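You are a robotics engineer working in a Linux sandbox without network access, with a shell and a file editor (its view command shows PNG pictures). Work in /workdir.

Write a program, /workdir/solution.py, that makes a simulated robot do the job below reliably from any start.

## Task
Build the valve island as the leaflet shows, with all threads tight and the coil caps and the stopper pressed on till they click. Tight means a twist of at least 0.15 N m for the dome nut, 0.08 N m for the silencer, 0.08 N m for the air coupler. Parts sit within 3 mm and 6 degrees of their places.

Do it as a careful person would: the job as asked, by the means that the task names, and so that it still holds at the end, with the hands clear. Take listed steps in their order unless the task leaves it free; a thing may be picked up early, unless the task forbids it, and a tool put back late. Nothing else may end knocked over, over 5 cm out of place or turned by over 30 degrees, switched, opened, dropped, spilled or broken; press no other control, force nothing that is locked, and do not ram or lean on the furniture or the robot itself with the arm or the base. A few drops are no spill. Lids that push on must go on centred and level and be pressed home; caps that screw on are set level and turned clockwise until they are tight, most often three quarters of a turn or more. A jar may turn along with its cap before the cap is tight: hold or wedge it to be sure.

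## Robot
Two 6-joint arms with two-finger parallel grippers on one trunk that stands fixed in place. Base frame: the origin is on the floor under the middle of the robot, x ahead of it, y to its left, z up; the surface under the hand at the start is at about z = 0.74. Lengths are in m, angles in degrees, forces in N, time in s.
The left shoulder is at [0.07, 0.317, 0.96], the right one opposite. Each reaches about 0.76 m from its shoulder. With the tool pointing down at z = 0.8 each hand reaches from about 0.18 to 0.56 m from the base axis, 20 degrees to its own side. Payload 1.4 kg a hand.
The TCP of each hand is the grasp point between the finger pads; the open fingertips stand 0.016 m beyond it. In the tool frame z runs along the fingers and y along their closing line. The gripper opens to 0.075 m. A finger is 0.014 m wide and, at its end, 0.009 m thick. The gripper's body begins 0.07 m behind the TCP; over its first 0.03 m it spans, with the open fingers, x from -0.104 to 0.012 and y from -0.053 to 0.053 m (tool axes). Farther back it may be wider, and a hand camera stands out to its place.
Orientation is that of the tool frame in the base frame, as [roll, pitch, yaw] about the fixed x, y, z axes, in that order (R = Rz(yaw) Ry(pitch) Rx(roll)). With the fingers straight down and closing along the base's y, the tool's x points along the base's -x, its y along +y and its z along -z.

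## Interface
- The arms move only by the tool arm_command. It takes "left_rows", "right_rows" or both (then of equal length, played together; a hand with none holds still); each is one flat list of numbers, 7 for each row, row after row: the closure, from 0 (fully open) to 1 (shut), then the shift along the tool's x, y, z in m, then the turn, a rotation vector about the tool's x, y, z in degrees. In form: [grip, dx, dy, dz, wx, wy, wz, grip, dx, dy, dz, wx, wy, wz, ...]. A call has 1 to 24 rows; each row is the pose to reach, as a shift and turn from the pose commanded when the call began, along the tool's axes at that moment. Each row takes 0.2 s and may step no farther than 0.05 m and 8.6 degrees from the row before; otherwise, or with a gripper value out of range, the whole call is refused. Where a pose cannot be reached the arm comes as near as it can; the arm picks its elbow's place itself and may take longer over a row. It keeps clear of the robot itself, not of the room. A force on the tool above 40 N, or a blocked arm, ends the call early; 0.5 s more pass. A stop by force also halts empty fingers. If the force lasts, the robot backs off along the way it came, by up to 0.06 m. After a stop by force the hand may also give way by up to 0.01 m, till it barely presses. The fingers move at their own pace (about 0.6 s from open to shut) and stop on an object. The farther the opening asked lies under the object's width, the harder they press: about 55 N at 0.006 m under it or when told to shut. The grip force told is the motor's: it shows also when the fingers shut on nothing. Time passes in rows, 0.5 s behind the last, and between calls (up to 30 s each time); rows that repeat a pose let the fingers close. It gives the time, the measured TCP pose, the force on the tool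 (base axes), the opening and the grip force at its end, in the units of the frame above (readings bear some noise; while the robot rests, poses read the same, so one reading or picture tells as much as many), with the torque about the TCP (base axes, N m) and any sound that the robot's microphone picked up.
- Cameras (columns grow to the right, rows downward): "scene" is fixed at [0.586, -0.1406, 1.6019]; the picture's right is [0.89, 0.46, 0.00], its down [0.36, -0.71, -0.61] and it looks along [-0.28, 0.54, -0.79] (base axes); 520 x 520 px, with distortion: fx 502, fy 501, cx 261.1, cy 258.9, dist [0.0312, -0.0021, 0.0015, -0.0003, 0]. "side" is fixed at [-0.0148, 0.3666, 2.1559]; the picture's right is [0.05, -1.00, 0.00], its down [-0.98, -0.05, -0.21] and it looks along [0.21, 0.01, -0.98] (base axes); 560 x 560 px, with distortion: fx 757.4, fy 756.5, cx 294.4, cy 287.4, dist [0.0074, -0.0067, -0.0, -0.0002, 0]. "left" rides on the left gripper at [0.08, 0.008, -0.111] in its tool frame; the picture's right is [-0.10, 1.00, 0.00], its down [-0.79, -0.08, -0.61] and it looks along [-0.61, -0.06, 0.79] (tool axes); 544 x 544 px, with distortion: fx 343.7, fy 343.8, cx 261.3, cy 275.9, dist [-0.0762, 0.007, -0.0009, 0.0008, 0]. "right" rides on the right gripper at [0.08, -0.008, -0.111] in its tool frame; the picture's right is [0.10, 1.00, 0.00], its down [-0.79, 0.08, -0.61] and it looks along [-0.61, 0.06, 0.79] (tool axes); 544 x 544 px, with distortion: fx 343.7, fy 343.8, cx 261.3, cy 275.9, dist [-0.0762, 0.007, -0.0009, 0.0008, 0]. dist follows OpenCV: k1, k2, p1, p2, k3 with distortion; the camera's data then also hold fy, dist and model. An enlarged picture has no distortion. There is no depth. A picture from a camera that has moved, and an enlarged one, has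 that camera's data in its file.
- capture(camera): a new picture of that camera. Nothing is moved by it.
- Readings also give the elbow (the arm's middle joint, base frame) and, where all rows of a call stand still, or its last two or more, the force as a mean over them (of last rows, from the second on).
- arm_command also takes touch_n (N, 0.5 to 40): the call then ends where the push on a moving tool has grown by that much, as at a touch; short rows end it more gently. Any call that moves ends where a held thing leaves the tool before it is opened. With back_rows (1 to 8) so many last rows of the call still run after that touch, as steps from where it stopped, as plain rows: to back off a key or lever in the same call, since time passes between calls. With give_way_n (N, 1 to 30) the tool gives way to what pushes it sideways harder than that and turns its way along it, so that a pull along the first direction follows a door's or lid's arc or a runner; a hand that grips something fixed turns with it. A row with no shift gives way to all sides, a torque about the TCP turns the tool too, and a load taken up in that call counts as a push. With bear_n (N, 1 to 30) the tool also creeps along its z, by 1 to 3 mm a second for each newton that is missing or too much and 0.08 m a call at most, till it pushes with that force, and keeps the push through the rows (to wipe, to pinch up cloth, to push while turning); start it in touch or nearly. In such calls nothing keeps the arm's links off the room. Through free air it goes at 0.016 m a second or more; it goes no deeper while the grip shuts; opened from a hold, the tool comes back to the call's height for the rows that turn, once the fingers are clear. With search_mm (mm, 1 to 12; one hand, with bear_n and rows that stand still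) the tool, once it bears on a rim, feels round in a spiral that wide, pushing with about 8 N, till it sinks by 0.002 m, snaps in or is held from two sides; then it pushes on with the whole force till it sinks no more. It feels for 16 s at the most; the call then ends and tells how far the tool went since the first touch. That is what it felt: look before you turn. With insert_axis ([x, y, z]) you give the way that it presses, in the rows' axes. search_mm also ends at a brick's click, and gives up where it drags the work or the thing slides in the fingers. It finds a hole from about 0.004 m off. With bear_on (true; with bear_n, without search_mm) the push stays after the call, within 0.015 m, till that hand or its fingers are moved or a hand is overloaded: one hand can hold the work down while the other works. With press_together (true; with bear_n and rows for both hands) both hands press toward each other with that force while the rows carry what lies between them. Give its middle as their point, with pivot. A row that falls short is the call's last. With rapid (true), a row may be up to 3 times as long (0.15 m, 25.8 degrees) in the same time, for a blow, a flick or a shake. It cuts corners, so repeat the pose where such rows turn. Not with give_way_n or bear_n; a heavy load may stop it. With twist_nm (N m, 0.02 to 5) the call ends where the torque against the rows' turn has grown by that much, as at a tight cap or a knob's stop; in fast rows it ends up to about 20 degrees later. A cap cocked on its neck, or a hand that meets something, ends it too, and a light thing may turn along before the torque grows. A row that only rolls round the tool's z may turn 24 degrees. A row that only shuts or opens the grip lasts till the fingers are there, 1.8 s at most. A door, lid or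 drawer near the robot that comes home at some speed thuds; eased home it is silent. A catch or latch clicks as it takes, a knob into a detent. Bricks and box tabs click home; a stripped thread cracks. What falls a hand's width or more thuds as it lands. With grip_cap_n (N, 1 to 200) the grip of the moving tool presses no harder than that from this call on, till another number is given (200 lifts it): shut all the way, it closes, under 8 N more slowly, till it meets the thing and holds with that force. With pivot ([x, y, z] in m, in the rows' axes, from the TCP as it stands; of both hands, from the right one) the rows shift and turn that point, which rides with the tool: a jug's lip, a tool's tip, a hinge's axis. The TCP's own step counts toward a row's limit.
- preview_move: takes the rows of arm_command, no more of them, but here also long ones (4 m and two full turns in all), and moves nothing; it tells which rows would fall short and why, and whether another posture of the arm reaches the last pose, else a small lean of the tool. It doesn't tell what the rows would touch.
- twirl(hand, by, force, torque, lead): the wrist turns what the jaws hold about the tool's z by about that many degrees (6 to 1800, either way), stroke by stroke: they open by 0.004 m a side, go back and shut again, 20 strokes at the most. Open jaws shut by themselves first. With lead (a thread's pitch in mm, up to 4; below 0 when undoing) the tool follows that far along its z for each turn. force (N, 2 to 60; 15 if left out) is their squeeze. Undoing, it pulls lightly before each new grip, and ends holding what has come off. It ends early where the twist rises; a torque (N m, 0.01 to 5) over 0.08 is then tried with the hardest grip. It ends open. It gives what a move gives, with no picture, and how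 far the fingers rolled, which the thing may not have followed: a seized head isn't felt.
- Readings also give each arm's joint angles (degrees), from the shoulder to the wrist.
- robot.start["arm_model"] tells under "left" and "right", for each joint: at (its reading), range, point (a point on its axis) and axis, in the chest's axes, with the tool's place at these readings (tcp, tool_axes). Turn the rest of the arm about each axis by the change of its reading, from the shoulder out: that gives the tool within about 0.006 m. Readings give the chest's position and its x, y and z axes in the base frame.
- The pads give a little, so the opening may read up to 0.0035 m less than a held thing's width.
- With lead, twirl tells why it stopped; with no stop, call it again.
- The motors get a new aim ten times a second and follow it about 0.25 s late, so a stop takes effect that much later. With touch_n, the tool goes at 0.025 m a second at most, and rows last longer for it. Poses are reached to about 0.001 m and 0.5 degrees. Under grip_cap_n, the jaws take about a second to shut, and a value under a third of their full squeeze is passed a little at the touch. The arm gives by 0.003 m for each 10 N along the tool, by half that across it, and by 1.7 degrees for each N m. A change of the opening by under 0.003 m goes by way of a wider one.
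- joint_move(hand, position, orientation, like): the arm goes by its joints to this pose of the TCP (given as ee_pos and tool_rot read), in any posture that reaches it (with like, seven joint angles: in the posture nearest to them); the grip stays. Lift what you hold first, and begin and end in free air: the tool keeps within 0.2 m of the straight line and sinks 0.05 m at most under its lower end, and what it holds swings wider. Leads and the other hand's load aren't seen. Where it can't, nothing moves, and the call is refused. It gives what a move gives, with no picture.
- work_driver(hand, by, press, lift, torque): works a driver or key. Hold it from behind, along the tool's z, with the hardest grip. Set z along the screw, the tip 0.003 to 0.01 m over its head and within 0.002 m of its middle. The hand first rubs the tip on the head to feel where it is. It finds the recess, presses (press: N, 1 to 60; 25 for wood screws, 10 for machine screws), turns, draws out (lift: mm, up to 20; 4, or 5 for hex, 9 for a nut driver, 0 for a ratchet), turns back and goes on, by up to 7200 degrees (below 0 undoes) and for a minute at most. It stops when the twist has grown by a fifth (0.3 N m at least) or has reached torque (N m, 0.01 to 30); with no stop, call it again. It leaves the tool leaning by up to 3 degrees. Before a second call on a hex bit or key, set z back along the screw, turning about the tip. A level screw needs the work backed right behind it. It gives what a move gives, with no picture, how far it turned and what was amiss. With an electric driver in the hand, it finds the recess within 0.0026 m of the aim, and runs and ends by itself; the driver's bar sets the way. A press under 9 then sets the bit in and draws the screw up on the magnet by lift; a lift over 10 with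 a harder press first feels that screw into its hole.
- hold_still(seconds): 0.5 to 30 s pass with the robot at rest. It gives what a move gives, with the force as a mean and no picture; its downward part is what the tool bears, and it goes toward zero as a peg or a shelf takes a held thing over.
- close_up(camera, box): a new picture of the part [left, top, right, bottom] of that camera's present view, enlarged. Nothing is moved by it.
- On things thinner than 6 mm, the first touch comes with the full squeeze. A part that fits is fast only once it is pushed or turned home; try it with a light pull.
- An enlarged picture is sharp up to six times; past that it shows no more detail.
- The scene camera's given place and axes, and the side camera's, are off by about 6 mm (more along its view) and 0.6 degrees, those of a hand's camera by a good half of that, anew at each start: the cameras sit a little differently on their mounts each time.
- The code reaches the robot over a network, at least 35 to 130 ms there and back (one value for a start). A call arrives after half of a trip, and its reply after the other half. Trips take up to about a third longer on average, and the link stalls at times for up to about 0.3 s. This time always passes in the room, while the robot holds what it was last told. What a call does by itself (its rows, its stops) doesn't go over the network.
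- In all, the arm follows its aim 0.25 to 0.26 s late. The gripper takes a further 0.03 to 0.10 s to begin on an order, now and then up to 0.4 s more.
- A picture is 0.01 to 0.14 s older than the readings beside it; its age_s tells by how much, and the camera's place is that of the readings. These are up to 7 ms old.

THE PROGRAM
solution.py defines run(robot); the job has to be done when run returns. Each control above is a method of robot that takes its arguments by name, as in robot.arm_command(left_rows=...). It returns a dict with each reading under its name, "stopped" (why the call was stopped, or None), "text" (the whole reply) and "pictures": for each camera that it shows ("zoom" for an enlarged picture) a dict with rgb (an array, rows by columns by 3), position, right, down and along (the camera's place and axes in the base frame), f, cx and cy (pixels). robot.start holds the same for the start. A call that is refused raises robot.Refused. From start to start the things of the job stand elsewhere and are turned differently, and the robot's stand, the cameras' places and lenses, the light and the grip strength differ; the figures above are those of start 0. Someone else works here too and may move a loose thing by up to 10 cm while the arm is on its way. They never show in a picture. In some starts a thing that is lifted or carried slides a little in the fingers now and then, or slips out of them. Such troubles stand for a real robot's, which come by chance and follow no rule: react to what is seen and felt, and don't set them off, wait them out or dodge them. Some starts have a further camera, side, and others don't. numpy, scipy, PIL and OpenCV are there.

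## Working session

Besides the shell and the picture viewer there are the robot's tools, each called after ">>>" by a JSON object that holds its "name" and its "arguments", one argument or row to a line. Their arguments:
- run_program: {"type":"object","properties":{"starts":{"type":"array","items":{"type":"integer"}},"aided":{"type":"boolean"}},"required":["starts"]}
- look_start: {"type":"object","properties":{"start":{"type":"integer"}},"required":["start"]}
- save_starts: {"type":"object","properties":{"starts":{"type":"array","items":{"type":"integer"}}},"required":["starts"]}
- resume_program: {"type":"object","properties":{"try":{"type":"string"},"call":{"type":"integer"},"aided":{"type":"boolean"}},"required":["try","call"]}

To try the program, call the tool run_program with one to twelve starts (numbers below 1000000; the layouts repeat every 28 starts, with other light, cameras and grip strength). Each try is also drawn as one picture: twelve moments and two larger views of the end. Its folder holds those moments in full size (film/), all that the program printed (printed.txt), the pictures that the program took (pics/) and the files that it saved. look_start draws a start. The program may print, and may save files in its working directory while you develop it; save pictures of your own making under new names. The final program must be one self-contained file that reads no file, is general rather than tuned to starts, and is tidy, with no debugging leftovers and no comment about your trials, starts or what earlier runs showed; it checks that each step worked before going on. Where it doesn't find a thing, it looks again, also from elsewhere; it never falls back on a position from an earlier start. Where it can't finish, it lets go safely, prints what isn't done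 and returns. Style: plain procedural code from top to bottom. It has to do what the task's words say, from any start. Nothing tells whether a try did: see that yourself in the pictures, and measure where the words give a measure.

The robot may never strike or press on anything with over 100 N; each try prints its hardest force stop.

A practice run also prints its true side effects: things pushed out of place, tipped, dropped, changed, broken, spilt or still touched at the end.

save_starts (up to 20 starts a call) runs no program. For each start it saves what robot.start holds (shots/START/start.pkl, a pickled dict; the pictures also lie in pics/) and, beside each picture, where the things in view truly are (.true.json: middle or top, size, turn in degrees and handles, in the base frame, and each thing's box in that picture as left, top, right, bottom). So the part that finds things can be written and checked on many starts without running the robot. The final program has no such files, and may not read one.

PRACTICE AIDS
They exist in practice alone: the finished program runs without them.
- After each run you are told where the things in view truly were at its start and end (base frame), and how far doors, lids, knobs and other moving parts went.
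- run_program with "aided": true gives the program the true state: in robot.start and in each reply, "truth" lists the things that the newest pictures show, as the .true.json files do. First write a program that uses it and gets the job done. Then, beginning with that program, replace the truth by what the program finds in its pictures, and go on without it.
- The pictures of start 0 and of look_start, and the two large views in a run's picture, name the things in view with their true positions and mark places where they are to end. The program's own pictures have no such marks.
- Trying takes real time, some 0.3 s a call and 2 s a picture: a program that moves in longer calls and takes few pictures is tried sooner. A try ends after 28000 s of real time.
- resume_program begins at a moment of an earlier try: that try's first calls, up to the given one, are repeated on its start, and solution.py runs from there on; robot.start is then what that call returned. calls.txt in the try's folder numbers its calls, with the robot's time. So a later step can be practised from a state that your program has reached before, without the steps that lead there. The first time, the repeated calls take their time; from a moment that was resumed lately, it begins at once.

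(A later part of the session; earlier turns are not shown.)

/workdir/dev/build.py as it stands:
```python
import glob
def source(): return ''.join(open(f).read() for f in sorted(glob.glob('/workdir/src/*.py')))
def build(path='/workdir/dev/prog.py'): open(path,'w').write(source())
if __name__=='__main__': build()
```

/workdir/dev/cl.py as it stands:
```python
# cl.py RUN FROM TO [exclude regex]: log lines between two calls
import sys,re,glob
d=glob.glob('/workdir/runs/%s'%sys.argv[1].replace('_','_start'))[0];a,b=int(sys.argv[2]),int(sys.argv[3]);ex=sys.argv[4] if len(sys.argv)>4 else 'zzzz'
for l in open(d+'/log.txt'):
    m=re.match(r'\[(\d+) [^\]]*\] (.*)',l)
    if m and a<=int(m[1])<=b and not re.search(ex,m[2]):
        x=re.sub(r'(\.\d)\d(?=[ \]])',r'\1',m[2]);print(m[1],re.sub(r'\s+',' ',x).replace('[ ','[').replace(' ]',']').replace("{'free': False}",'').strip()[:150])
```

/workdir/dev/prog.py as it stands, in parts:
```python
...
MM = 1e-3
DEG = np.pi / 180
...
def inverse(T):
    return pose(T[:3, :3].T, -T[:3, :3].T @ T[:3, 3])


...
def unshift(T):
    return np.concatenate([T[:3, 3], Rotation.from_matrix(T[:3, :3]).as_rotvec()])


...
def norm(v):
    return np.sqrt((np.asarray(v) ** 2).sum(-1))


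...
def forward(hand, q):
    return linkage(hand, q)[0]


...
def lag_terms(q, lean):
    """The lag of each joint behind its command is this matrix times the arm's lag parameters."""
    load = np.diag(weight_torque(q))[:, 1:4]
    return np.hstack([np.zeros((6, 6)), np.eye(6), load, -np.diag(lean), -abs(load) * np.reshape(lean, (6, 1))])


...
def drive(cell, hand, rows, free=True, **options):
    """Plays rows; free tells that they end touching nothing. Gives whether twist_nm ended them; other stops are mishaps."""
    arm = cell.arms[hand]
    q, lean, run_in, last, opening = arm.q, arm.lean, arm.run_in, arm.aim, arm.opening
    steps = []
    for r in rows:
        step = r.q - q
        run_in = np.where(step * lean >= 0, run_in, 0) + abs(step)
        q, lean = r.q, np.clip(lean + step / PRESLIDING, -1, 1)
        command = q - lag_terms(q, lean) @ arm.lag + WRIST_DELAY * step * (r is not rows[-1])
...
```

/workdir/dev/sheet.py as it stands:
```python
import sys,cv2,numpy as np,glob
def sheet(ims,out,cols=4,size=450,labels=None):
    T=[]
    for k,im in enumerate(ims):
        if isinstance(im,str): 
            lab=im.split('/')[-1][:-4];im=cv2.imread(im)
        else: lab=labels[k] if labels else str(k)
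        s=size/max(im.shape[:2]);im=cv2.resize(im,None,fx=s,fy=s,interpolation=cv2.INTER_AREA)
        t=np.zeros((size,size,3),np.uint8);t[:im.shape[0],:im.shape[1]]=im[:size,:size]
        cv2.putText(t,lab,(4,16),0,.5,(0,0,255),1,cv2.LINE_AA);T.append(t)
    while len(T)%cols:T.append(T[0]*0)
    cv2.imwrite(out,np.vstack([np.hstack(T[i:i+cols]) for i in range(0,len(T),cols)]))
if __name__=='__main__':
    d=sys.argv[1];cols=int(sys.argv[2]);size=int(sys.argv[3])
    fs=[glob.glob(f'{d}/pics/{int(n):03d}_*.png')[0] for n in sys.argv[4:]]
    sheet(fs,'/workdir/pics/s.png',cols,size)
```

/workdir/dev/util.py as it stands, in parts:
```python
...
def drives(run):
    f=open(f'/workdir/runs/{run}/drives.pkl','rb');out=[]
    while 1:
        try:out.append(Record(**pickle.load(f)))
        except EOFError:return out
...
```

```bash
cd /workdir; cat > dev/t.py <<'EOF'
from util import *
np.set_printoptions(precision=1)
for run in sorted(os.path.basename(d) for d in glob.glob('/workdir/runs/030*')):
    D=drives(run)
    for i,d in enumerate(D):
        h=d.hand;q=d.q1
        c=lambda lag:(forward(h,q-lag_terms(q,np.zeros(6))@lag)-forward(h,q))[:3,3]
        if norm(c(d.lag1)-c(d.lag0))>4.5*MM:
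            p=D[i-1];print(run[9:],h[0],i,'t%d'%d.t1,len(d.rows),'jump',(c(d.lag1)-c(d.lag0))/MM,'err',(forward(h,q)-forward(h,d.rows[-1][0]))[:3,3]/MM,'elb %.0f>%.0f'%(d.q0[2]/DEG,q[2]/DEG),'trav %.0f'%(norm(q-d.q0)/DEG),'x%.1f'%d.extra,'F',d.F)
EOF
OMP_NUM_THREADS=1 python dev/t.py 2>&1 | head -70
```

```text
29 l 54 t194 29 jump [-2.1  1.1 -4.1] err [ 2.6 -3.1  6.6] elb 101>68 trav 135 x0.5 F [-0.1 -0.8  1.4]
29 l 702 t2328 21 jump [-1.2  1.3 -4.9] err [ 0.  -0.3  5.8] elb 132>84 trav 100 x0.6 F [ 0.7 -0.2  0.6]
32 l 4 t26 32 jump [ 2.8 -3.   4.2] err [-3.7  3.8 -2.9] elb 105>102 trav 203 x0.6 F [-1.5  0.9 -0.2]
33 l 130 t452 15 jump [ 2.9 -0.   3.5] err [-4.4  0.1 -5.1] elb 54>123 trav 83 x1.5 F [0.7 0.  0.6]
34 r 66 t217 4 jump [1.2 0.7 5.7] err [ -2.7  -1.  -10.9] elb 59>59 trav 6 x0.5 F [ 0.   0.6 -2.2]
34 l 86 t278 20 jump [ 2.9 -0.5  3.6] err [-3.7  0.5 -4.7] elb 29>128 trav 127 x1.3 F [ 0.5 -0.2  0.5]
37 l 80 t236 14 jump [-0.2 -2.5 -3.8] err [-1.5  6.8 -0.7] elb 139>102 trav 144 x0.5 F [ 0.3 -0.5 -0.9]
37 r 123 t370 23 jump [ 0.5 -4.4  2.1] err [ 0.5 10.2 -6.4] elb 103>52 trav 119 x1.1 F [-4.1  1.7 -0.2]
37 r 258 t986 29 jump [-1.7 -2.4 -3.9] err [2.6 3.  5. ] elb 102>43 trav 170 x0.5 F [-4.5 -1.3 -0.9]
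47 l 57 t197 18 jump [ 1.1 -0.1  4.9] err [-2.  -0.6 -6.5] elb 115>49 trav 97 x0.6 F [-2.1  1.1 -0.8]
47 r 126 t402 27 jump [ 5.   3.4 -6.8] err [ 6.  -3.2 23.1] elb 48>98 trav 161 x0.6 F [-0.2 -1.1  1.1]
47 r 219 t740 16 jump [ 4.4 -5.1 10.7] err [-10.    6.5 -29.7] elb 99>56 trav 90 x0.6 F [-3.2  1.9  0.4]
47 r 220 t744 17 jump [ 3.  -0.9  4.3] err [-10.7  -8.8  -6.7] elb 56>36 trav 58 x0.6 F [-3.  -0.2  0.4]
47 r 221 t747 11 jump [ 4.6 -2.2  5.7] err [ -5.7  -1.7 -22. ] elb 36>57 trav 34 x0.7 F [ 0.  -1.   0.6]
47 r 247 t818 4 jump [3.2 4.2 4.8] err [-5.3  0.9  4.3] elb 81>76 trav 8 x0.6 F [ 0.  -0.7 -1.4]
47 r 362 t1221 24 jump [ -2.3  -9.5 -14.4] err [-13.4  10.4  -1.3] elb 117>60 trav 168 x0.6 F [ 0.1 -0.6  0.7]
47 r 368 t1238 23 jump [-5.2  4.5 -5.7] err [ 4.1 -9.5  5.1] elb 61>98 trav 167 x0.7 F [ 0.  -0.6  0.4]
47 r 381 t1269 14 jump [-1.2  3.1 -3.4] err [-0.9 -2.7  1.9] elb 55>53 trav 137 x0.8 F [-1.8  0.1 -0.5]
47 l 653 t2238 23 jump [2.1 3.9 0.8] err [-5.1 -5.1 -1.2] elb 101>83 trav 149 x0.6 F [-1.9  0.4 -0.5]
47 r 679 t2360 11 jump [ 3.1 -1.6  2.9] err [-6.9 -1.1  1.6] elb 50>90 trav 73 x1.8 F [ 0.4  0.8 -1.1]
47 l 749 t2675 26 jump [-3.5 -1.2 -2.9] err [12.2  1.  -1.7] elb 103>60 trav 163 x1.5 F [-2.7  0.2 -0.5]
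47 r 779 t2812 16 jump [2.4 0.8 4.6] err [-6.1 -1.4 -1.8] elb 106>43 trav 80 x0.6 F [-2.   0.5 -0.7]
47 r 796 t2889 15 jump [ 0.8 -2.9  3.6] err [ -1.9   2.6 -11. ] elb 98>104 trav 131 x0.8 F [ 0.   0.5 -0.9]
47 r 922 t3487 38 jump [1.8 0.8 5.6] err [-3.1 -1.1 -9. ] elb 79>54 trav 190 x0.6 F [-3.3  0.2  0.6]
47 r 931 t3531 10 jump [ 2.8 -2.5  4.6] err [-12.4   4.4  -5.6] elb 98>61 trav 50 x0.7 F [-2.6  1.8 -0.7]
50 r 70 t208 4 jump [1.2 0.9 5.3] err [-1.2 -1.2 -8.7] elb 50>48 trav 7 x0.7 F [ 1.4  1.3 -1.5]
50 l 112 t344 4 jump [-3.1 -0.  -3.7] err [5.5 0.6 3.7] elb 116>116 trav 7 x0.7 F [ 1.   0.7 -1.5]
50 r 364 t1195 4 jump [-4.5  1.5 -5.3] err [11.1  4.   1. ] elb 35>24 trav 13 x0.6 F [ 0.2  0.5 -2. ]
59 r 62 t222 26 jump [ 1.3 -3.6  3. ] err [-2.4  8.2 -3.8] elb 103>51 trav 131 x0.6 F [-3.5 -0.3 -0.3]
59 r 127 t439 34 jump [ 2.  -4.1  0.6] err [-6.2  5.3 -2.4] elb 102>47 trav 163 x0.6 F [-3.7 -0.6  0.1]
59 r 155 t549 24 jump [-2.5 -3.3 -3.8] err [ 5.9  8.  -1.5] elb 98>50 trav 134 x1.4 F [-4.2 -0.4  0.6]
59 r 159 t557 4 jump [1.6 3.  4.4] err [-10.3  -3.8 -18.3] elb 23>34 trav 14 x0.7 F [-2.2 -0.8 -1.3]
59 r 171 t604 4 jump [1.9 1.9 4.5] err [ -7.6  -0.1 -13.2] elb 25>32 trav 9 x0.6 F [-1.8  0.4 -0.8]
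59 r 189 t675 4 jump [-1.2 -2.5 -4.5] err [4.1 3.8 9.4] elb 35>40 trav 9 x0.6 F [ 2.3  1.6 -0.6]
67 r 104 t320 30 jump [ 0.8 -4.8 -4.4] err [-2.1  5.8  5.6] elb 104>52 trav 148 x0.7 F [-3.2 -1.6  0. ]
67 r 196 t700 23 jump [ 3.7 -1.2  3.5] err [-34.6   1.9 -27.8] elb 38>57 trav 93 x1.4 F [-3.1 -0.6  0. ]
67 r 197 t708 27 jump [ 7.8 -1.3 -9.4] err [-1.6 -9.6 29.3] elb 57>92 trav 154 x1.5 F [ 0.9 -2.4  1.2]
67 r 198 t714 18 jump [ 8.5 -9.  20.9] err [-14.6  20.2 -44.7] elb 92>62 trav 94 x2.0 F [-1.5  0.7 -0.3]
67 r 199 t717 14 jump [-0.7 -6.  -2.6] err [-8.1  0.8 -3.1] elb 62>42 trav 45 x0.6 F [ 1.3 -0.3 -0.6]
67 r 205 t731 4 jump [4.9 1.1 8.5] err [-20.8   3.6 -24.5] elb 36>39 trav 9 x0.8 F [-19.5   2.5  -0.2]
67 r 210 t750 18 jump [ -0.7   5.7 -16.8] err [-1.4 -8.  43.8] elb 130>94 trav 154 x1.8 F [-0.6  0.4 -1.6]
67 r 286 t1096 20 jump [4.5 1.4 4.1] err [-4.5 -5.7 -0.9] elb 56>116 trav 111 x1.0 F [ 1.  -0.5  0.8]
67 r 365 t1301 13 jump [-10.2  -9.  -22.7] err [33.  15.9 -0.8] elb 52>32 trav 24 x0.6 F [-1.1 -0.7 -1.3]
67 r 370 t1321 25 jump [-4.1 -3.1  4.3] err [  2.    5.8 -28. ] elb 98>106 trav 164 x0.6 F [-0.3 -1.   0.3]
67 r 376 t1342 12 jump [ -9.9  -9.9 -18.5] err [30.9 29.6 -0.4] elb 54>32 trav 26 x0.7 F [-0.9  0.  -2.3]
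67 r 377 t1347 19 jump [-0.1  5.6  3.3] err [-23.3 -20.7  18.4] elb 32>63 trav 62 x0.9 F [-0.4 -0.2  0.4]
67 r 378 t1351 13 jump [2.  3.8 2.6] err [ 0.7 -4.8 -0.9] elb 63>96 trav 70 x0.8 F [ 0.   1.4 -0.3]
67 r 387 t1384 11 jump [-4.6 -3.9 -6.7] err [11.5 12.7 -9.6] elb 53>36 trav 21 x0.7 F [ 2.3  1.4 -1.4]
67 r 388 t1387 10 jump [ -6.7  -8.1 -10.5] err [ 15.8  12.3 -23.5] elb 36>37 trav 7 x0.8 F [-17.   -8.2  -5.4]
67 r 400 t1453 4 jump [6.6 5.5 6. ] err [-14.8 -22.    5.6] elb 77>76 trav 11 x1.2 F [-0.3  0.1 -0.4]
67 r 401 t1458 22 jump [-1.7 -5.8  5.9] err [ 13.3  -1.7 -21.4] elb 76>103 trav 141 x0.7 F [ 0.2 -1.1  0.5]
```

```bash
cd /workdir; cat > dev/dv.py <<'EOF'
# dv.py RUN i j : drives
from util import *
np.set_printoptions(precision=1)
D=drives(sys.argv[1].replace('_','_start'));h=D[int(sys.argv[2])].hand
for i in range(int(sys.argv[2]),int(sys.argv[3])+1):
    d=D[i];q=d.q1
    if d.hand!=h:continue
    e=unshift(forward(h,q)@inverse(forward(h,d.rows[-1][0])));ae=unshift(d.aim1@inverse(forward(h,q)))
    print(i,'t%d'%d.t1,len(d.rows),'err',(forward(h,q)-forward(h,d.rows[-1][0]))[:3,3]/MM,e[3:]/DEG,'q',np.round(q/DEG).astype(int),'x%.1f'%d.extra,'F',d.F,'aimrot',ae[3:]/DEG,'nf' if d.opt.get('free',1)==0 or d.opt.get('twist_nm') else '')
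EOF
OMP_NUM_THREADS=1 python dev/dv.py 030_47 120 129; OMP_NUM_THREADS=1 python dev/dv.py 030_47 219 222;echo;  OMP_NUM_THREADS=1 python dev/dv.py 030_67 190 200
```

```text
120 t383 19 err [-0.6 -1.4  0.1] [-0.1 -0.1  0. ] q [36 46 70 44 15 24] x0.7 F [-0.4 -0.5 -0.3] aimrot [-1.1  1.1 -0.6] 
121 t385 5 err [0.8 0.7 1.9] [ 0.  -0.2 -0. ] q [36 47 71 42 13 24] x0.7 F [ 0.9 -0.2 -0.3] aimrot [-1.1  1.1 -0.5] 
122 t387 6 err [-0.   0.1  5.6] [ 0.  -0.1 -0.3] q [37 48 73 39 11 23] x0.7 F [-0.1 -1.7  8.1] aimrot [-1.1  1.1 -0.2] 
123 t390 11 err [ 0.4 -1.1  0.1] [-0.2  0.2 -0. ] q [ 42  52  64  51 -19 -46] x0.7 F [-2.1 -3.2  2.8] aimrot [-1.5  1.6 -0.4] nf
124 t391 5 err [-1.1  0.1 -2.4] [ 0.1  0.3 -0.1] q [ 42  52  63  51 -18 -47] x0.6 F [-1.5 -0.1 -7.6] aimrot [ 2.1 -3.4 -0.3] nf
125 t395 4 err [ 4.2  3.6 26.2] [-0.8  0.9  0.1] q [ 42  54  48  66 -18 -46] x0.8 F [-1.2 -0.6  0. ] aimrot [ 1.7 -2.3 -0.1] 
126 t402 27 err [ 6.  -3.2 23.1] [-2.8  3.5 -0.1] q [-91  -6  98  74  -4  -3] x0.6 F [-0.2 -1.1  1.1] aimrot [ 2.8 -4.   0.5] 
219 t740 16 err [-10.    6.5 -29.7] [1.  3.8 1.1] q [-35  45  56  60   7   6] x0.6 F [-3.2  1.9  0.4] aimrot [ 1.9 -4.4  0.2] 
220 t744 17 err [-10.7  -8.8  -6.7] [ 0.1  1.3 -0.1] q [ 6 74 36 41 14 10] x0.6 F [-3.  -0.2  0.4] aimrot [ 2.  -3.4 -0.5] 
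221 t747 11 err [ -5.7  -1.7 -22. ] [-0.1  2.4  0.3] q [ 6 68 57 15 18 12] x0.7 F [ 0.  -1.   0.6] aimrot [ 1.7 -2.2 -0.6] 
222 t748 2 err [1.5 3.3 1.2] [-0.   0.5  0.3] q [ 8 68 58 14 12 10] x0.7 F [ 2.7 -0.8 -0.5] aimrot [ 2.1 -4.6 -0.6] 

190 t680 24 err [-3.7  1.5 -2.7] [-2.2 -1.4 20. ] q [42 46 75 52  0 -8] x0.8 F [-0.2  1.3 -2. ] aimrot [0. 0. 0.] nf
191 t682 11 err [-3.2  1.4 -1.7] [-2.1 -1.9 22.8] q [42 46 75 52  0 -9] x0.8 F [-0.7  1.   0.4] aimrot [0. 0. 0.] nf
192 t685 4 err [ 1.2 -0.8 -3.1] [-0.5  0.3  0.3] q [42 45 72 57  0 -8] x0.7 F [-0.6  0.9 -1.2] aimrot [ 0.7 -1.5 -0.2] 
193 t689 15 err [ 1.9 -6.1 -8.8] [-0.1  0.2 -0.5] q [-4 54 53 23 10 -1] x0.9 F [-3.9  0.4 -0.9] aimrot [0.3 0.7 0.5] 
194 t691 9 err [ 0.   1.8 -2.7] [-0.4  0.5  0.5] q [-2 71 42 17  6 -2] x0.7 F [2.6 0.2 0.8] aimrot [ 0.1  1.3 -0.3] 
195 t694 10 err [-17.    5.6  -5. ] [0.6 3.1 0.8] q [-3 72 38 22  8 -1] x0.8 F [-27.    1.9   3. ] aimrot [-0.8 -4.6 -0.9] 
196 t700 23 err [-34.6   1.9 -27.8] [0.8 7.3 1. ] q [ 3 61 57 44 24 85] x1.4 F [-3.1 -0.6  0. ] aimrot [-1.  -5.9 -0.8] 
197 t708 27 err [-1.6 -9.6 29.3] [0.6 6.5 0.9] q [-91  -2  92  79  -7  -2] x1.5 F [ 0.9 -2.4  1.2] aimrot [-0. -3. -1.] 
198 t714 18 err [-14.6  20.2 -44.7] [2.5 4.1 1.2] q [-31  49  62  40   9   4] x2.0 F [-1.5  0.7 -0.3] aimrot [ 0.4 -3.4  0. ] 
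199 t717 14 err [-8.1  0.8 -3.1] [1.4 0.8 0.6] q [-4 71 42 21 15  5] x0.6 F [ 1.3 -0.3 -0.6] aimrot [ 0.4 -4.2 -0.5] 
200 t720 8 err [ -8.8  -0.6 -33.6] [0.8 3.  0.1] q [-5 76 41 13 17  6] x0.8 F [ 3.1 -0.7  1.6] aimrot [ 0.5 -3.5 -0.3] 
```

```bash
cd /workdir; grep -n "F \[-[12][0-9]\.\|F \[ *-\?[0-9.]* *-\?[12][0-9]\.\|STOP.*\(blocked\|limit\)" runs/030_start*/log.txt runs/029_start39/log.txt | sed 's/runs.0..._*start//; s/log.txt:[0-9]*://; s/  */ /g' | cut -c1-200 | head -40
```

```text
29/[1104 2009/4113/207] STOP arm_command stopped in row 1 (left hand): the force on the tool passed its limit at 40 N (the readings are from after the stop); the commanded pose is now the measured one
59/[83 142/174/21] STOP arm_command stopped in row 1 (right hand): the force on the tool passed its limit at 40 N (the readings are from after the stop); the commanded pose is now the measured one
67/[420 752/1610/58] drive right 10 err [-16.98 5.56 -5.03] dq [ 0.23 -4.12 7.56 -0.29 0.71 0.02] F [-27. 1.9 3. ] Mz -0.02 w 33.7 z 51.3 
67/[449 806/1667/75] drive right 4 err [-20.75 3.59 -24.48] dq [ 0.14 -0.8 3.93 2.41 -0.01 -0.01] F [-19.5 2.5 -0.2] Mz 0.04 w 9.0 z 28.1 
67/[451 811/1673/75] STOP arm_command stopped in row 17 (right hand): the arm was blocked; the commanded pose is now the measured one
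67/[843 1538/3122/151] drive right 10 err [ 15.77 12.29 -23.5 ] dq [ -0. -8.17 21.54 -19.16 1.38 0.71] F [-17. -8.2 -5.4] Mz 0.02 w 20.9 z 83.0 
67/[845 1538/3128/152] seat off [-0.57 19.66 15.76] [6.31 1.01 1.4 ] F [-17. -8.2 -5.4] M [ 0.09 -0.1 0.02] w 20.9
67/[846 1541/3141/152] STOP arm_command stopped in row 7 (right hand): the arm was blocked; the commanded pose is now the measured one
67/[847 1543/3147/152] drive right 4 err [ 7.83 -2.14 -40.27] dq [ -0.6 -2.01 13.25 -12.05 -0.1 -0.3 ] F [-31.7 -14.8 3.6] Mz 0.04 w 20.9 z 78.0 
67/[970 2038/4399/474] drive right 4 err [ 4.46 5.33 -13.64] dq [ 0.09 0.01 2.94 -4.4 0.21 0.01] F [-12.9 -9.8 -0.3] Mz 0.05 w 20.7 z 96.0 
39/[386 699/1500/52] STOP arm_command stopped in row 18 (right hand): the force on the tool passed its limit at 40 N (the readings are from after the stop); the commanded pose is now the measured one
39/[401 718/1519/55] STOP arm_command stopped in row 8 (right hand): the force on the tool passed its limit at 40 N (the readings are from after the stop); the commanded pose is now the measured one
39/[414 738/1539/59] STOP arm_command stopped in row 24 (right hand): the arm was blocked; the commanded pose is now the measured one
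39/[428 760/1563/65] drive right 7 err [-9.23 7.05 -0.29] dq [-0.33 -3.13 7.07 -3.56 3.77 -0.1 ] F [-20.5 2.5 7. ] Mz -0.01 w 34.6 z 51.6 
39/[448 793/1598/72] drive right 7 err [-26.68 30.55 -14.24] dq [ 2.22 -5.05 11.07 -1.99 1.75 -1.99] F [-10.1 0.6 10.8] Mz -0.14 w 31.9 z 17.8 
39/[450 795/1601/72] drive right 9 err [-26.7 30.4 -1.36] dq [ 2.8 -6.46 11.1 -0.57 -0.41 -1.48] F [-13.2 0.3 16. ] Mz -0.16 w 32.3 z 16.0 
39/[470 824/1629/78] drive right 6 err [14.29 4.35 37.85] dq [ 0.27 -2.15 -1.37 -0.9 0.91 -0.86] F [-16. -0.5 9.3] Mz 0.11 w 27.7 z 54.2 
39/[502 874/1683/90] STOP arm_command stopped in row 24 (right hand): the force on the tool passed its limit at 40 N (the readings are from after the stop); the commanded pose is now the measured one
39/[503 876/1684/90] drive right 4 err [-16.23 -26.39 -1.01] dq [-2.3 -4.3 7.4 -0.63 0.4 0.8 ] F [-22.9 -1.3 -2.2] Mz -0.01 w 32.3 z 76.9 
39/[504 876/1684/90] STOP arm_command stopped in row 1 (right hand): the arm was blocked; the commanded pose is now the measured one
39/[521 901/1711/95] STOP arm_command stopped in row 3 (right hand): the force on the tool passed its limit at 40 N (the readings are from after the stop); the commanded pose is now the measured one
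```

```bash
cd /workdir; python dev/cl.py 030_67 395 453 'STOCK|RECOVER' | head -70; sed -n 1,169p src/a_geometry.py | grep -n -A12 "^LOWEST\|^HIGHEST\|^STIFF" | head -60
```

```text
395 shut nut from 33.9 to 8.8 (10.0) site in tool [1.0 0.2 13.9]
397 drive right 26 {'twist_nm': 0.065} err [-0.5 0.2 -1.6] dq [0.1 0.1 0.1 -0.2 -0.2 -0.0] F [1.2 3. 0.8] Mz 0.0 w 8.8 z 83.2
397 turned 170 total 2278 twist 0.0 False off [-0.5 0.8 -0.9] [0.1 -0.2] F [1.2 3. 0.8] M [-0.1 0.2 0.0] w 8.8
399 drive right 4 err [-2.7 -1.8 -3.0] dq [0.0 -0.4 1.4 -0.9 -0.1 -0.1] F [0.8 0.9 -0.7] Mz 0.0 w 26.0 z 105.2
399 stroke right angle 100 tilt 0 w 10 manifold [1.7 -30.7 -2.5]
400 drive right 22 err [-0.8 -1.2 1.2] dq [-0.0 -0.5 0.6 -0.2 0.0 -0.] F [0.1 -0.7 0.4] Mz -0.0 w 33.8 z 102.8
401 measure 177 work OK q 0.8 sup 349 strain 1.6 moved [-0.8 0.6 -0.4] [0.0 0.1 0.0]
401 measure 178 nut OK q 0.8 sup 135 strain 0.6 moved [-0.1 0.4 0.0] [0.2 0.1 1.0]
402 drive right 6 err [-0.6 -1.1 0.0] dq [-0.0 -0.1 0.2 0.0 -0.0 -0.0] F [-0.1 -0.3 0.] Mz 0.0 w 33.8 z 84.2
403 shut nut from 33.8 to 8.7 (10.0) site in tool [-1.1 -0.6 14.1]
404 STOP arm_command stopped in row 4 (right hand): the torque grew by the amount asked; the commanded pose is now the measured one
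404 drive right 16 {'twist_nm': 0.065} err [-6.7 0.8 -3.4] dq [7.7 2.3 -3.8 1.5 -0.6 75.4] F [-0.1 1. 1.3] Mz -0.0 w 8.7 z 84.0
404 turned 17 total 2295 twist 0.0 True off [0.2 0.2 -0.2] [0.0 -0.3] F [-0.1 1. 1.3] M [-0.0 0.0 -0.0] w 8.7
406 drive right 4 err [-0.0 -0.7 -6.2] dq [0.0 0.6 0.3 -0.5 -0.1 0.6] F [0.5 0.2 -0.3] Mz 0.0 w 26.1 z 103.0
406 stroke right angle 80 tilt 0 w 10 manifold [1.5 -30.9 -2.4]
407 drive right 7 err [-2.1 0.1 -0.8] dq [0.2 -0.0 0.3 -0.0 0.0 0.3] F [-1.3 -1. 0.3] Mz 0.0 w 33.8 z 100.7
408 measure 179 work OK q 0.8 sup 428 strain 1.1 moved [-0.6 0.4 -0.3] [0.0 0.0 0.0]
408 measure 180 nut OK q 0.8 sup 134 strain 0.8 moved [-0.1 0.4 0.1] [0.1 0.2 1.5]
409 drive right 6 err [1.1 1.4 0.8] dq [0.0 0.3 -0.8 0.4 -0.0 -0.0] F [0.5 -0.5 0.6] Mz 0.0 w 33.8 z 84.8
410 shut nut from 33.8 to 9.0 (10.0) site in tool [1.7 0.7 14.7]
411 STOP arm_command stopped in row 17 (right hand): the torque grew by the amount asked; the commanded pose is now the measured one
411 drive right 24 {'twist_nm': 0.2175} err [-3.7 1.4 -2.7] dq [2.2 1.2 -1.8 1.0 -0.2 17.8] F [-0.2 1.3 -2.] Mz -0.0 w 9.0 z 82.6
411 turned 36 total 2332 twist 0.2 True off [-0.2 -0.1 -0.9] [-0.3 -0.1] F [-0.2 1.3 -2.] M [-0.0 -0.0 -0.0] w 9.0
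412 STOP arm_command stopped in row 4 (right hand): the torque grew by the amount asked; the commanded pose is now the measured one
412 drive right 11 {'twist_nm': 0.2175} err [-3.2 1.3 -1.6] dq [2.4 1.1 -1.9 0.8 -0.2 20.5] F [-0.7 1. 0.4] Mz -0.0 w 9.0 z 82.6
412 turned 1 total 2333 twist 0.2 True off [0.2 -0.0 -0.9] [-0.3 -0.1] F [-0.7 1. 0.4] M [-0.1 -0.0 -0.0] w 9.0
414 drive right 4 err [1.2 -0.7 -3.1] dq [-0.1 0.8 -0.7 0.4 -0.1 0.4] F [-0.6 0.9 -1.2] Mz -0.0 w 26.0 z 104.8
415 measure 181 work OK q 0.7 sup 627 strain 1.8 moved [1.8 -0.0 -0.5] [-0.0 -0.0 -0.0]
416 measure 182 nut OK q 0.8 sup 100 strain 0.4 moved [-0.4 0.1 0.2] [0.3 0.2 2.1]
416 CHECK nut [-0.2 0.1 0.5] [0.3 -0.1 2.1] manifold [3.1 -30.8 -2.4]
416 DONE nut
416 WORK nut [80. -12.]
416 plan nut right cost 9.1 w 10 tilt 43 relay askew 0 nut [712. -339. -0.] up [-0. 0. 1.]
417 drive right 15 err [1.8 -6.1 -8.8] dq [-0.5 0.9 0.0 -0.8 -0.1 0.0] F [-3.9 0.4 -0.9] Mz -0.0 w 34.2 z 146.3
418 drive right 9 err [0.0 1.7 -2.7] dq [0.2 0.8 -1.3 1.0 -0.0 0.5] F [2.6 0.2 0.8] Mz 0.0 w 34.2 z 51.3
419 measure 183 nut OK q 0.6 sup 214 strain 14.4 moved [13.4 -6.2 2.2] [-0.1 -0.3 1.3]
420 drive right 10 err [-16.9 5.5 -5.0] dq [0.2 -4.1 7.5 -0.2 0.7 0.0] F [-27. 1.9 3.] Mz -0.0 w 33.7 z 51.3
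421 measure 184 nut FAIL q 0.0 sup 0 strain -1.0 moved [0. 0. 0.] [0. 0. 0.]
422 WORK nut [80. -12.]
422 plan nut right cost 14.4 w 11 tilt 23 relay askew 5 nut [640. -269. 7.] up [-0. 0.9 0.2]
423 drive right 23 err [-34.6 1.9 -27.7] dq [-0.0 -0.2 4.6 3.1 1.5 0.6] F [-3.1 -0.6 0.] Mz 0.0 w 26.9 z 35.2 T
424 measure 185 nut FAIL q 0.1 sup 20 strain -1.0 moved [0. 0. 0.] [0. 0. 0.]
425 WORK nut [80. -12.]
427 drive right 27 err [-1.6 -9.5 29.2] dq [4. 3.4 -9.7 6.7 -7. -1.8] F [0.9 -2.4 1.2] Mz 0.0 w 26.9 z 294.5 T
436 plan nut right cost 10.7 w 10 tilt 40 relay askew 0 nut [712. -339. -0.] up [-0. 0. 1.]
437 drive right 18 err [-14.5 20.2 -44.7] dq [0.9 -0.7 9.7 -4.1 0.0 0.1] F [-1.5 0.7 -0.3] Mz -0.0 w 33.6 z 122.2 T
438 drive right 14 err [-8.1 0.7 -3.1] dq [-0.4 -2.2 4.9 -1.8 1.7 -0.2] F [1.3 -0.3 -0.6] Mz 0.0 w 33.6 z 45.7
439 measure 186 nut OK q 0.6 sup 221 strain 22.7 moved [9.7 -6.2 -0.2] [-0.0 -0.1 -58.2]
439 WORK nut [80. -12.]
439 plan nut right cost 11.8 w 10 tilt 47 relay askew 0 nut [722. -344. -0.] up [-0. 0. 1.]
440 drive right 8 err [-8.8 -0.6 -33.6] dq [-0.2 2.8 0.2 -0.0 0.6 -0.2] F [3.1 -0.7 1.6] Mz 0.0 w 33.6 z 15.4
441 measure 187 nut OK q 0.7 sup 84 strain 18.7 moved [1.9 2.0 -2.4] [-0.2 0.0 -58.8]
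441 WORK nut [80. -12.]
441 plan nut right cost 13.3 w 9 tilt 48 relay askew 0 nut [726. -344. -0.] up [-0. 0. 1.]
442 drive right 9 err [-5.2 2.3 -11.5] dq [0.0 0.1 1.5 -0.3 0.2 0.0] F [-1.1 0.6 -1.6] Mz 0.0 w 33.0 z 39.3
443 measure 188 nut OK q 0.8 sup 98 strain 6.6 moved [-1.6 2.9 -2.1] [-0.2 -0.0 -2.1]
444 drive right 5 err [-4.2 0.5 -9.5] dq [-0.0 -0. 1.6 -0.8 0.2 0.1] F [-2.8 1. 1.] Mz 0.0 w 33.0 z 20.3
445 measure 189 nut OK q 0.7 sup 110 strain 0.6 moved [-0.7 0.0 -0.5] [-0.0 -0.0 0.1]
446 drive right 3 err [-1.7 0.9 -2.6] dq [0.0 -0.4 1.4 -0.9 0.1 -0.1] F [-4.2 -0.3 1.] Mz 0.0 w 33.0 z 15.1
447 drive right 4 err [0.2 -1.1 -1.7] dq [-0.1 0.2 -0.0 -0.2 0.1 -0.0] F [-3. 0. 0.5] Mz 0.0 w 33.0 z 16.3
448 shut nut from 33.0 to 9.0 (8.5) site in tool [-3.7 -0.4 9.6]
449 drive right 4 err [-20.7 3.5 -24.4] dq [0.1 -0.8 3.9 2.4 -0.0 -0.0] F [-19.5 2.5 -0.2] Mz 0.0 w 9.0 z 28.1
450 measure 190 nut OK q 0.5 sup 118 strain 5.4 moved [-1.2 1.5 0.2] [-0.2 -0.4 0.1]
450 release cost 2.6 [514. -281.] lean 0 up 1.0
451 STOP arm_command stopped in row 17 (right hand): the arm was blocked; the commanded pose is now the measured one
451 MISHAP RuntimeError('stopped in row 17 (right hand): the arm was blocked; the commanded pose is now the measured one') in ['fetch', 'put_aside', 'arri
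452 drive right 4 err [17.8 1.3 27.6] dq [-0.4 -0.8 -1.5 -2.9 0.6 -0.1] F [2.4 0.1 -1.] Mz -0.0 w 9.0 z 131.5
452 release cost 1.2 [514. -281.] lean 0 up 1.0
453 drive right 11 err [-21.2 -5.9 -14.3] dq [-0.7 -0.3 3.3 0.0 0.0 0.6] F [-1.3 -0.2 1.3] Mz 0.0 w 9.0 z 22.4
94:LOWEST = np.array([-125, -80, 21, -88, -88, -118]) * DEG
95:HIGHEST = np.array([125, 115, 170, 88, 88, 118]) * DEG
96:STIFFNESS = np.array([80.0, 80, 80, 10, 10, 10])
97-FINGERS_DOWN = np.diag([-1.0, 1, -1])
98-UPPER_ARM = 0.264
99-FOREARM = np.array([0.245, 0, 0.06])
100-WRIST = 0.0741
101-WRIST_TO_TCP = np.array([-0.044, 0, -0.1662])
102-FULL_OPENING = 0.075
103-STRETCHED = 45 * DEG
104-
105-
106-def shoulder(hand):
107-    return np.array([0.06, 0.3 * SIDE[hand], 0.96])
108-
```

```bash
cd /workdir; ls runs/030_start67 runs/030_start67/film | head -60 | tr '\n' ' '; ls shots/11/pics; python - <<'EOF'
import cv2,numpy as np,glob
a=[cv2.resize(cv2.imread(f),(600,600)) for f in sorted(glob.glob('/workdir/shots/11/pics/*.png'))]
while len(a)<4:a.append(a[0]*0)
cv2.imwrite('/workdir/dev/v.png',np.vstack([np.hstack(a[:2]),np.hstack(a[2:4])]))
EOF
```

```text
runs/030_start67: calls.txt ck00.pkl ck01.pkl ck02.pkl ck03.pkl ck04.pkl ck05.pkl ck06.pkl ck07.pkl ck08.pkl ck09.pkl ck10.pkl ck11.pkl drives.pkl film film.png log.txt m mishap451.pkl mishap681.pkl mishap780.pkl mishap811.pkl mishap846.pkl mishap890.pkl pics printed.txt prog_used.py solution.py stock01.pkl stock02.pkl stock03.pkl stock04.pkl stock05.pkl stock06.pkl stock07.pkl stock08.pkl stock09.pkl stock10.pkl stock11.pkl stock12.pkl stock13.pkl stock14.pkl stock15.pkl stock16.pkl stock17.pkl stock18.pkl stock19.pkl stock20.pkl texts.txt  runs/030_start67/film: 00_0s.png 01_54s.png 02_120s.png 03_197s.png 04_312s.png 05_488s.png 06_674s.png 07_888s.png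 000_left.json
000_left.png
000_left.true.json
000_right.json
000_right.png
000_right.true.json
000_scene.json
000_scene.png
000_scene.true.json
000_side.json
000_side.png
000_side.true.json
```

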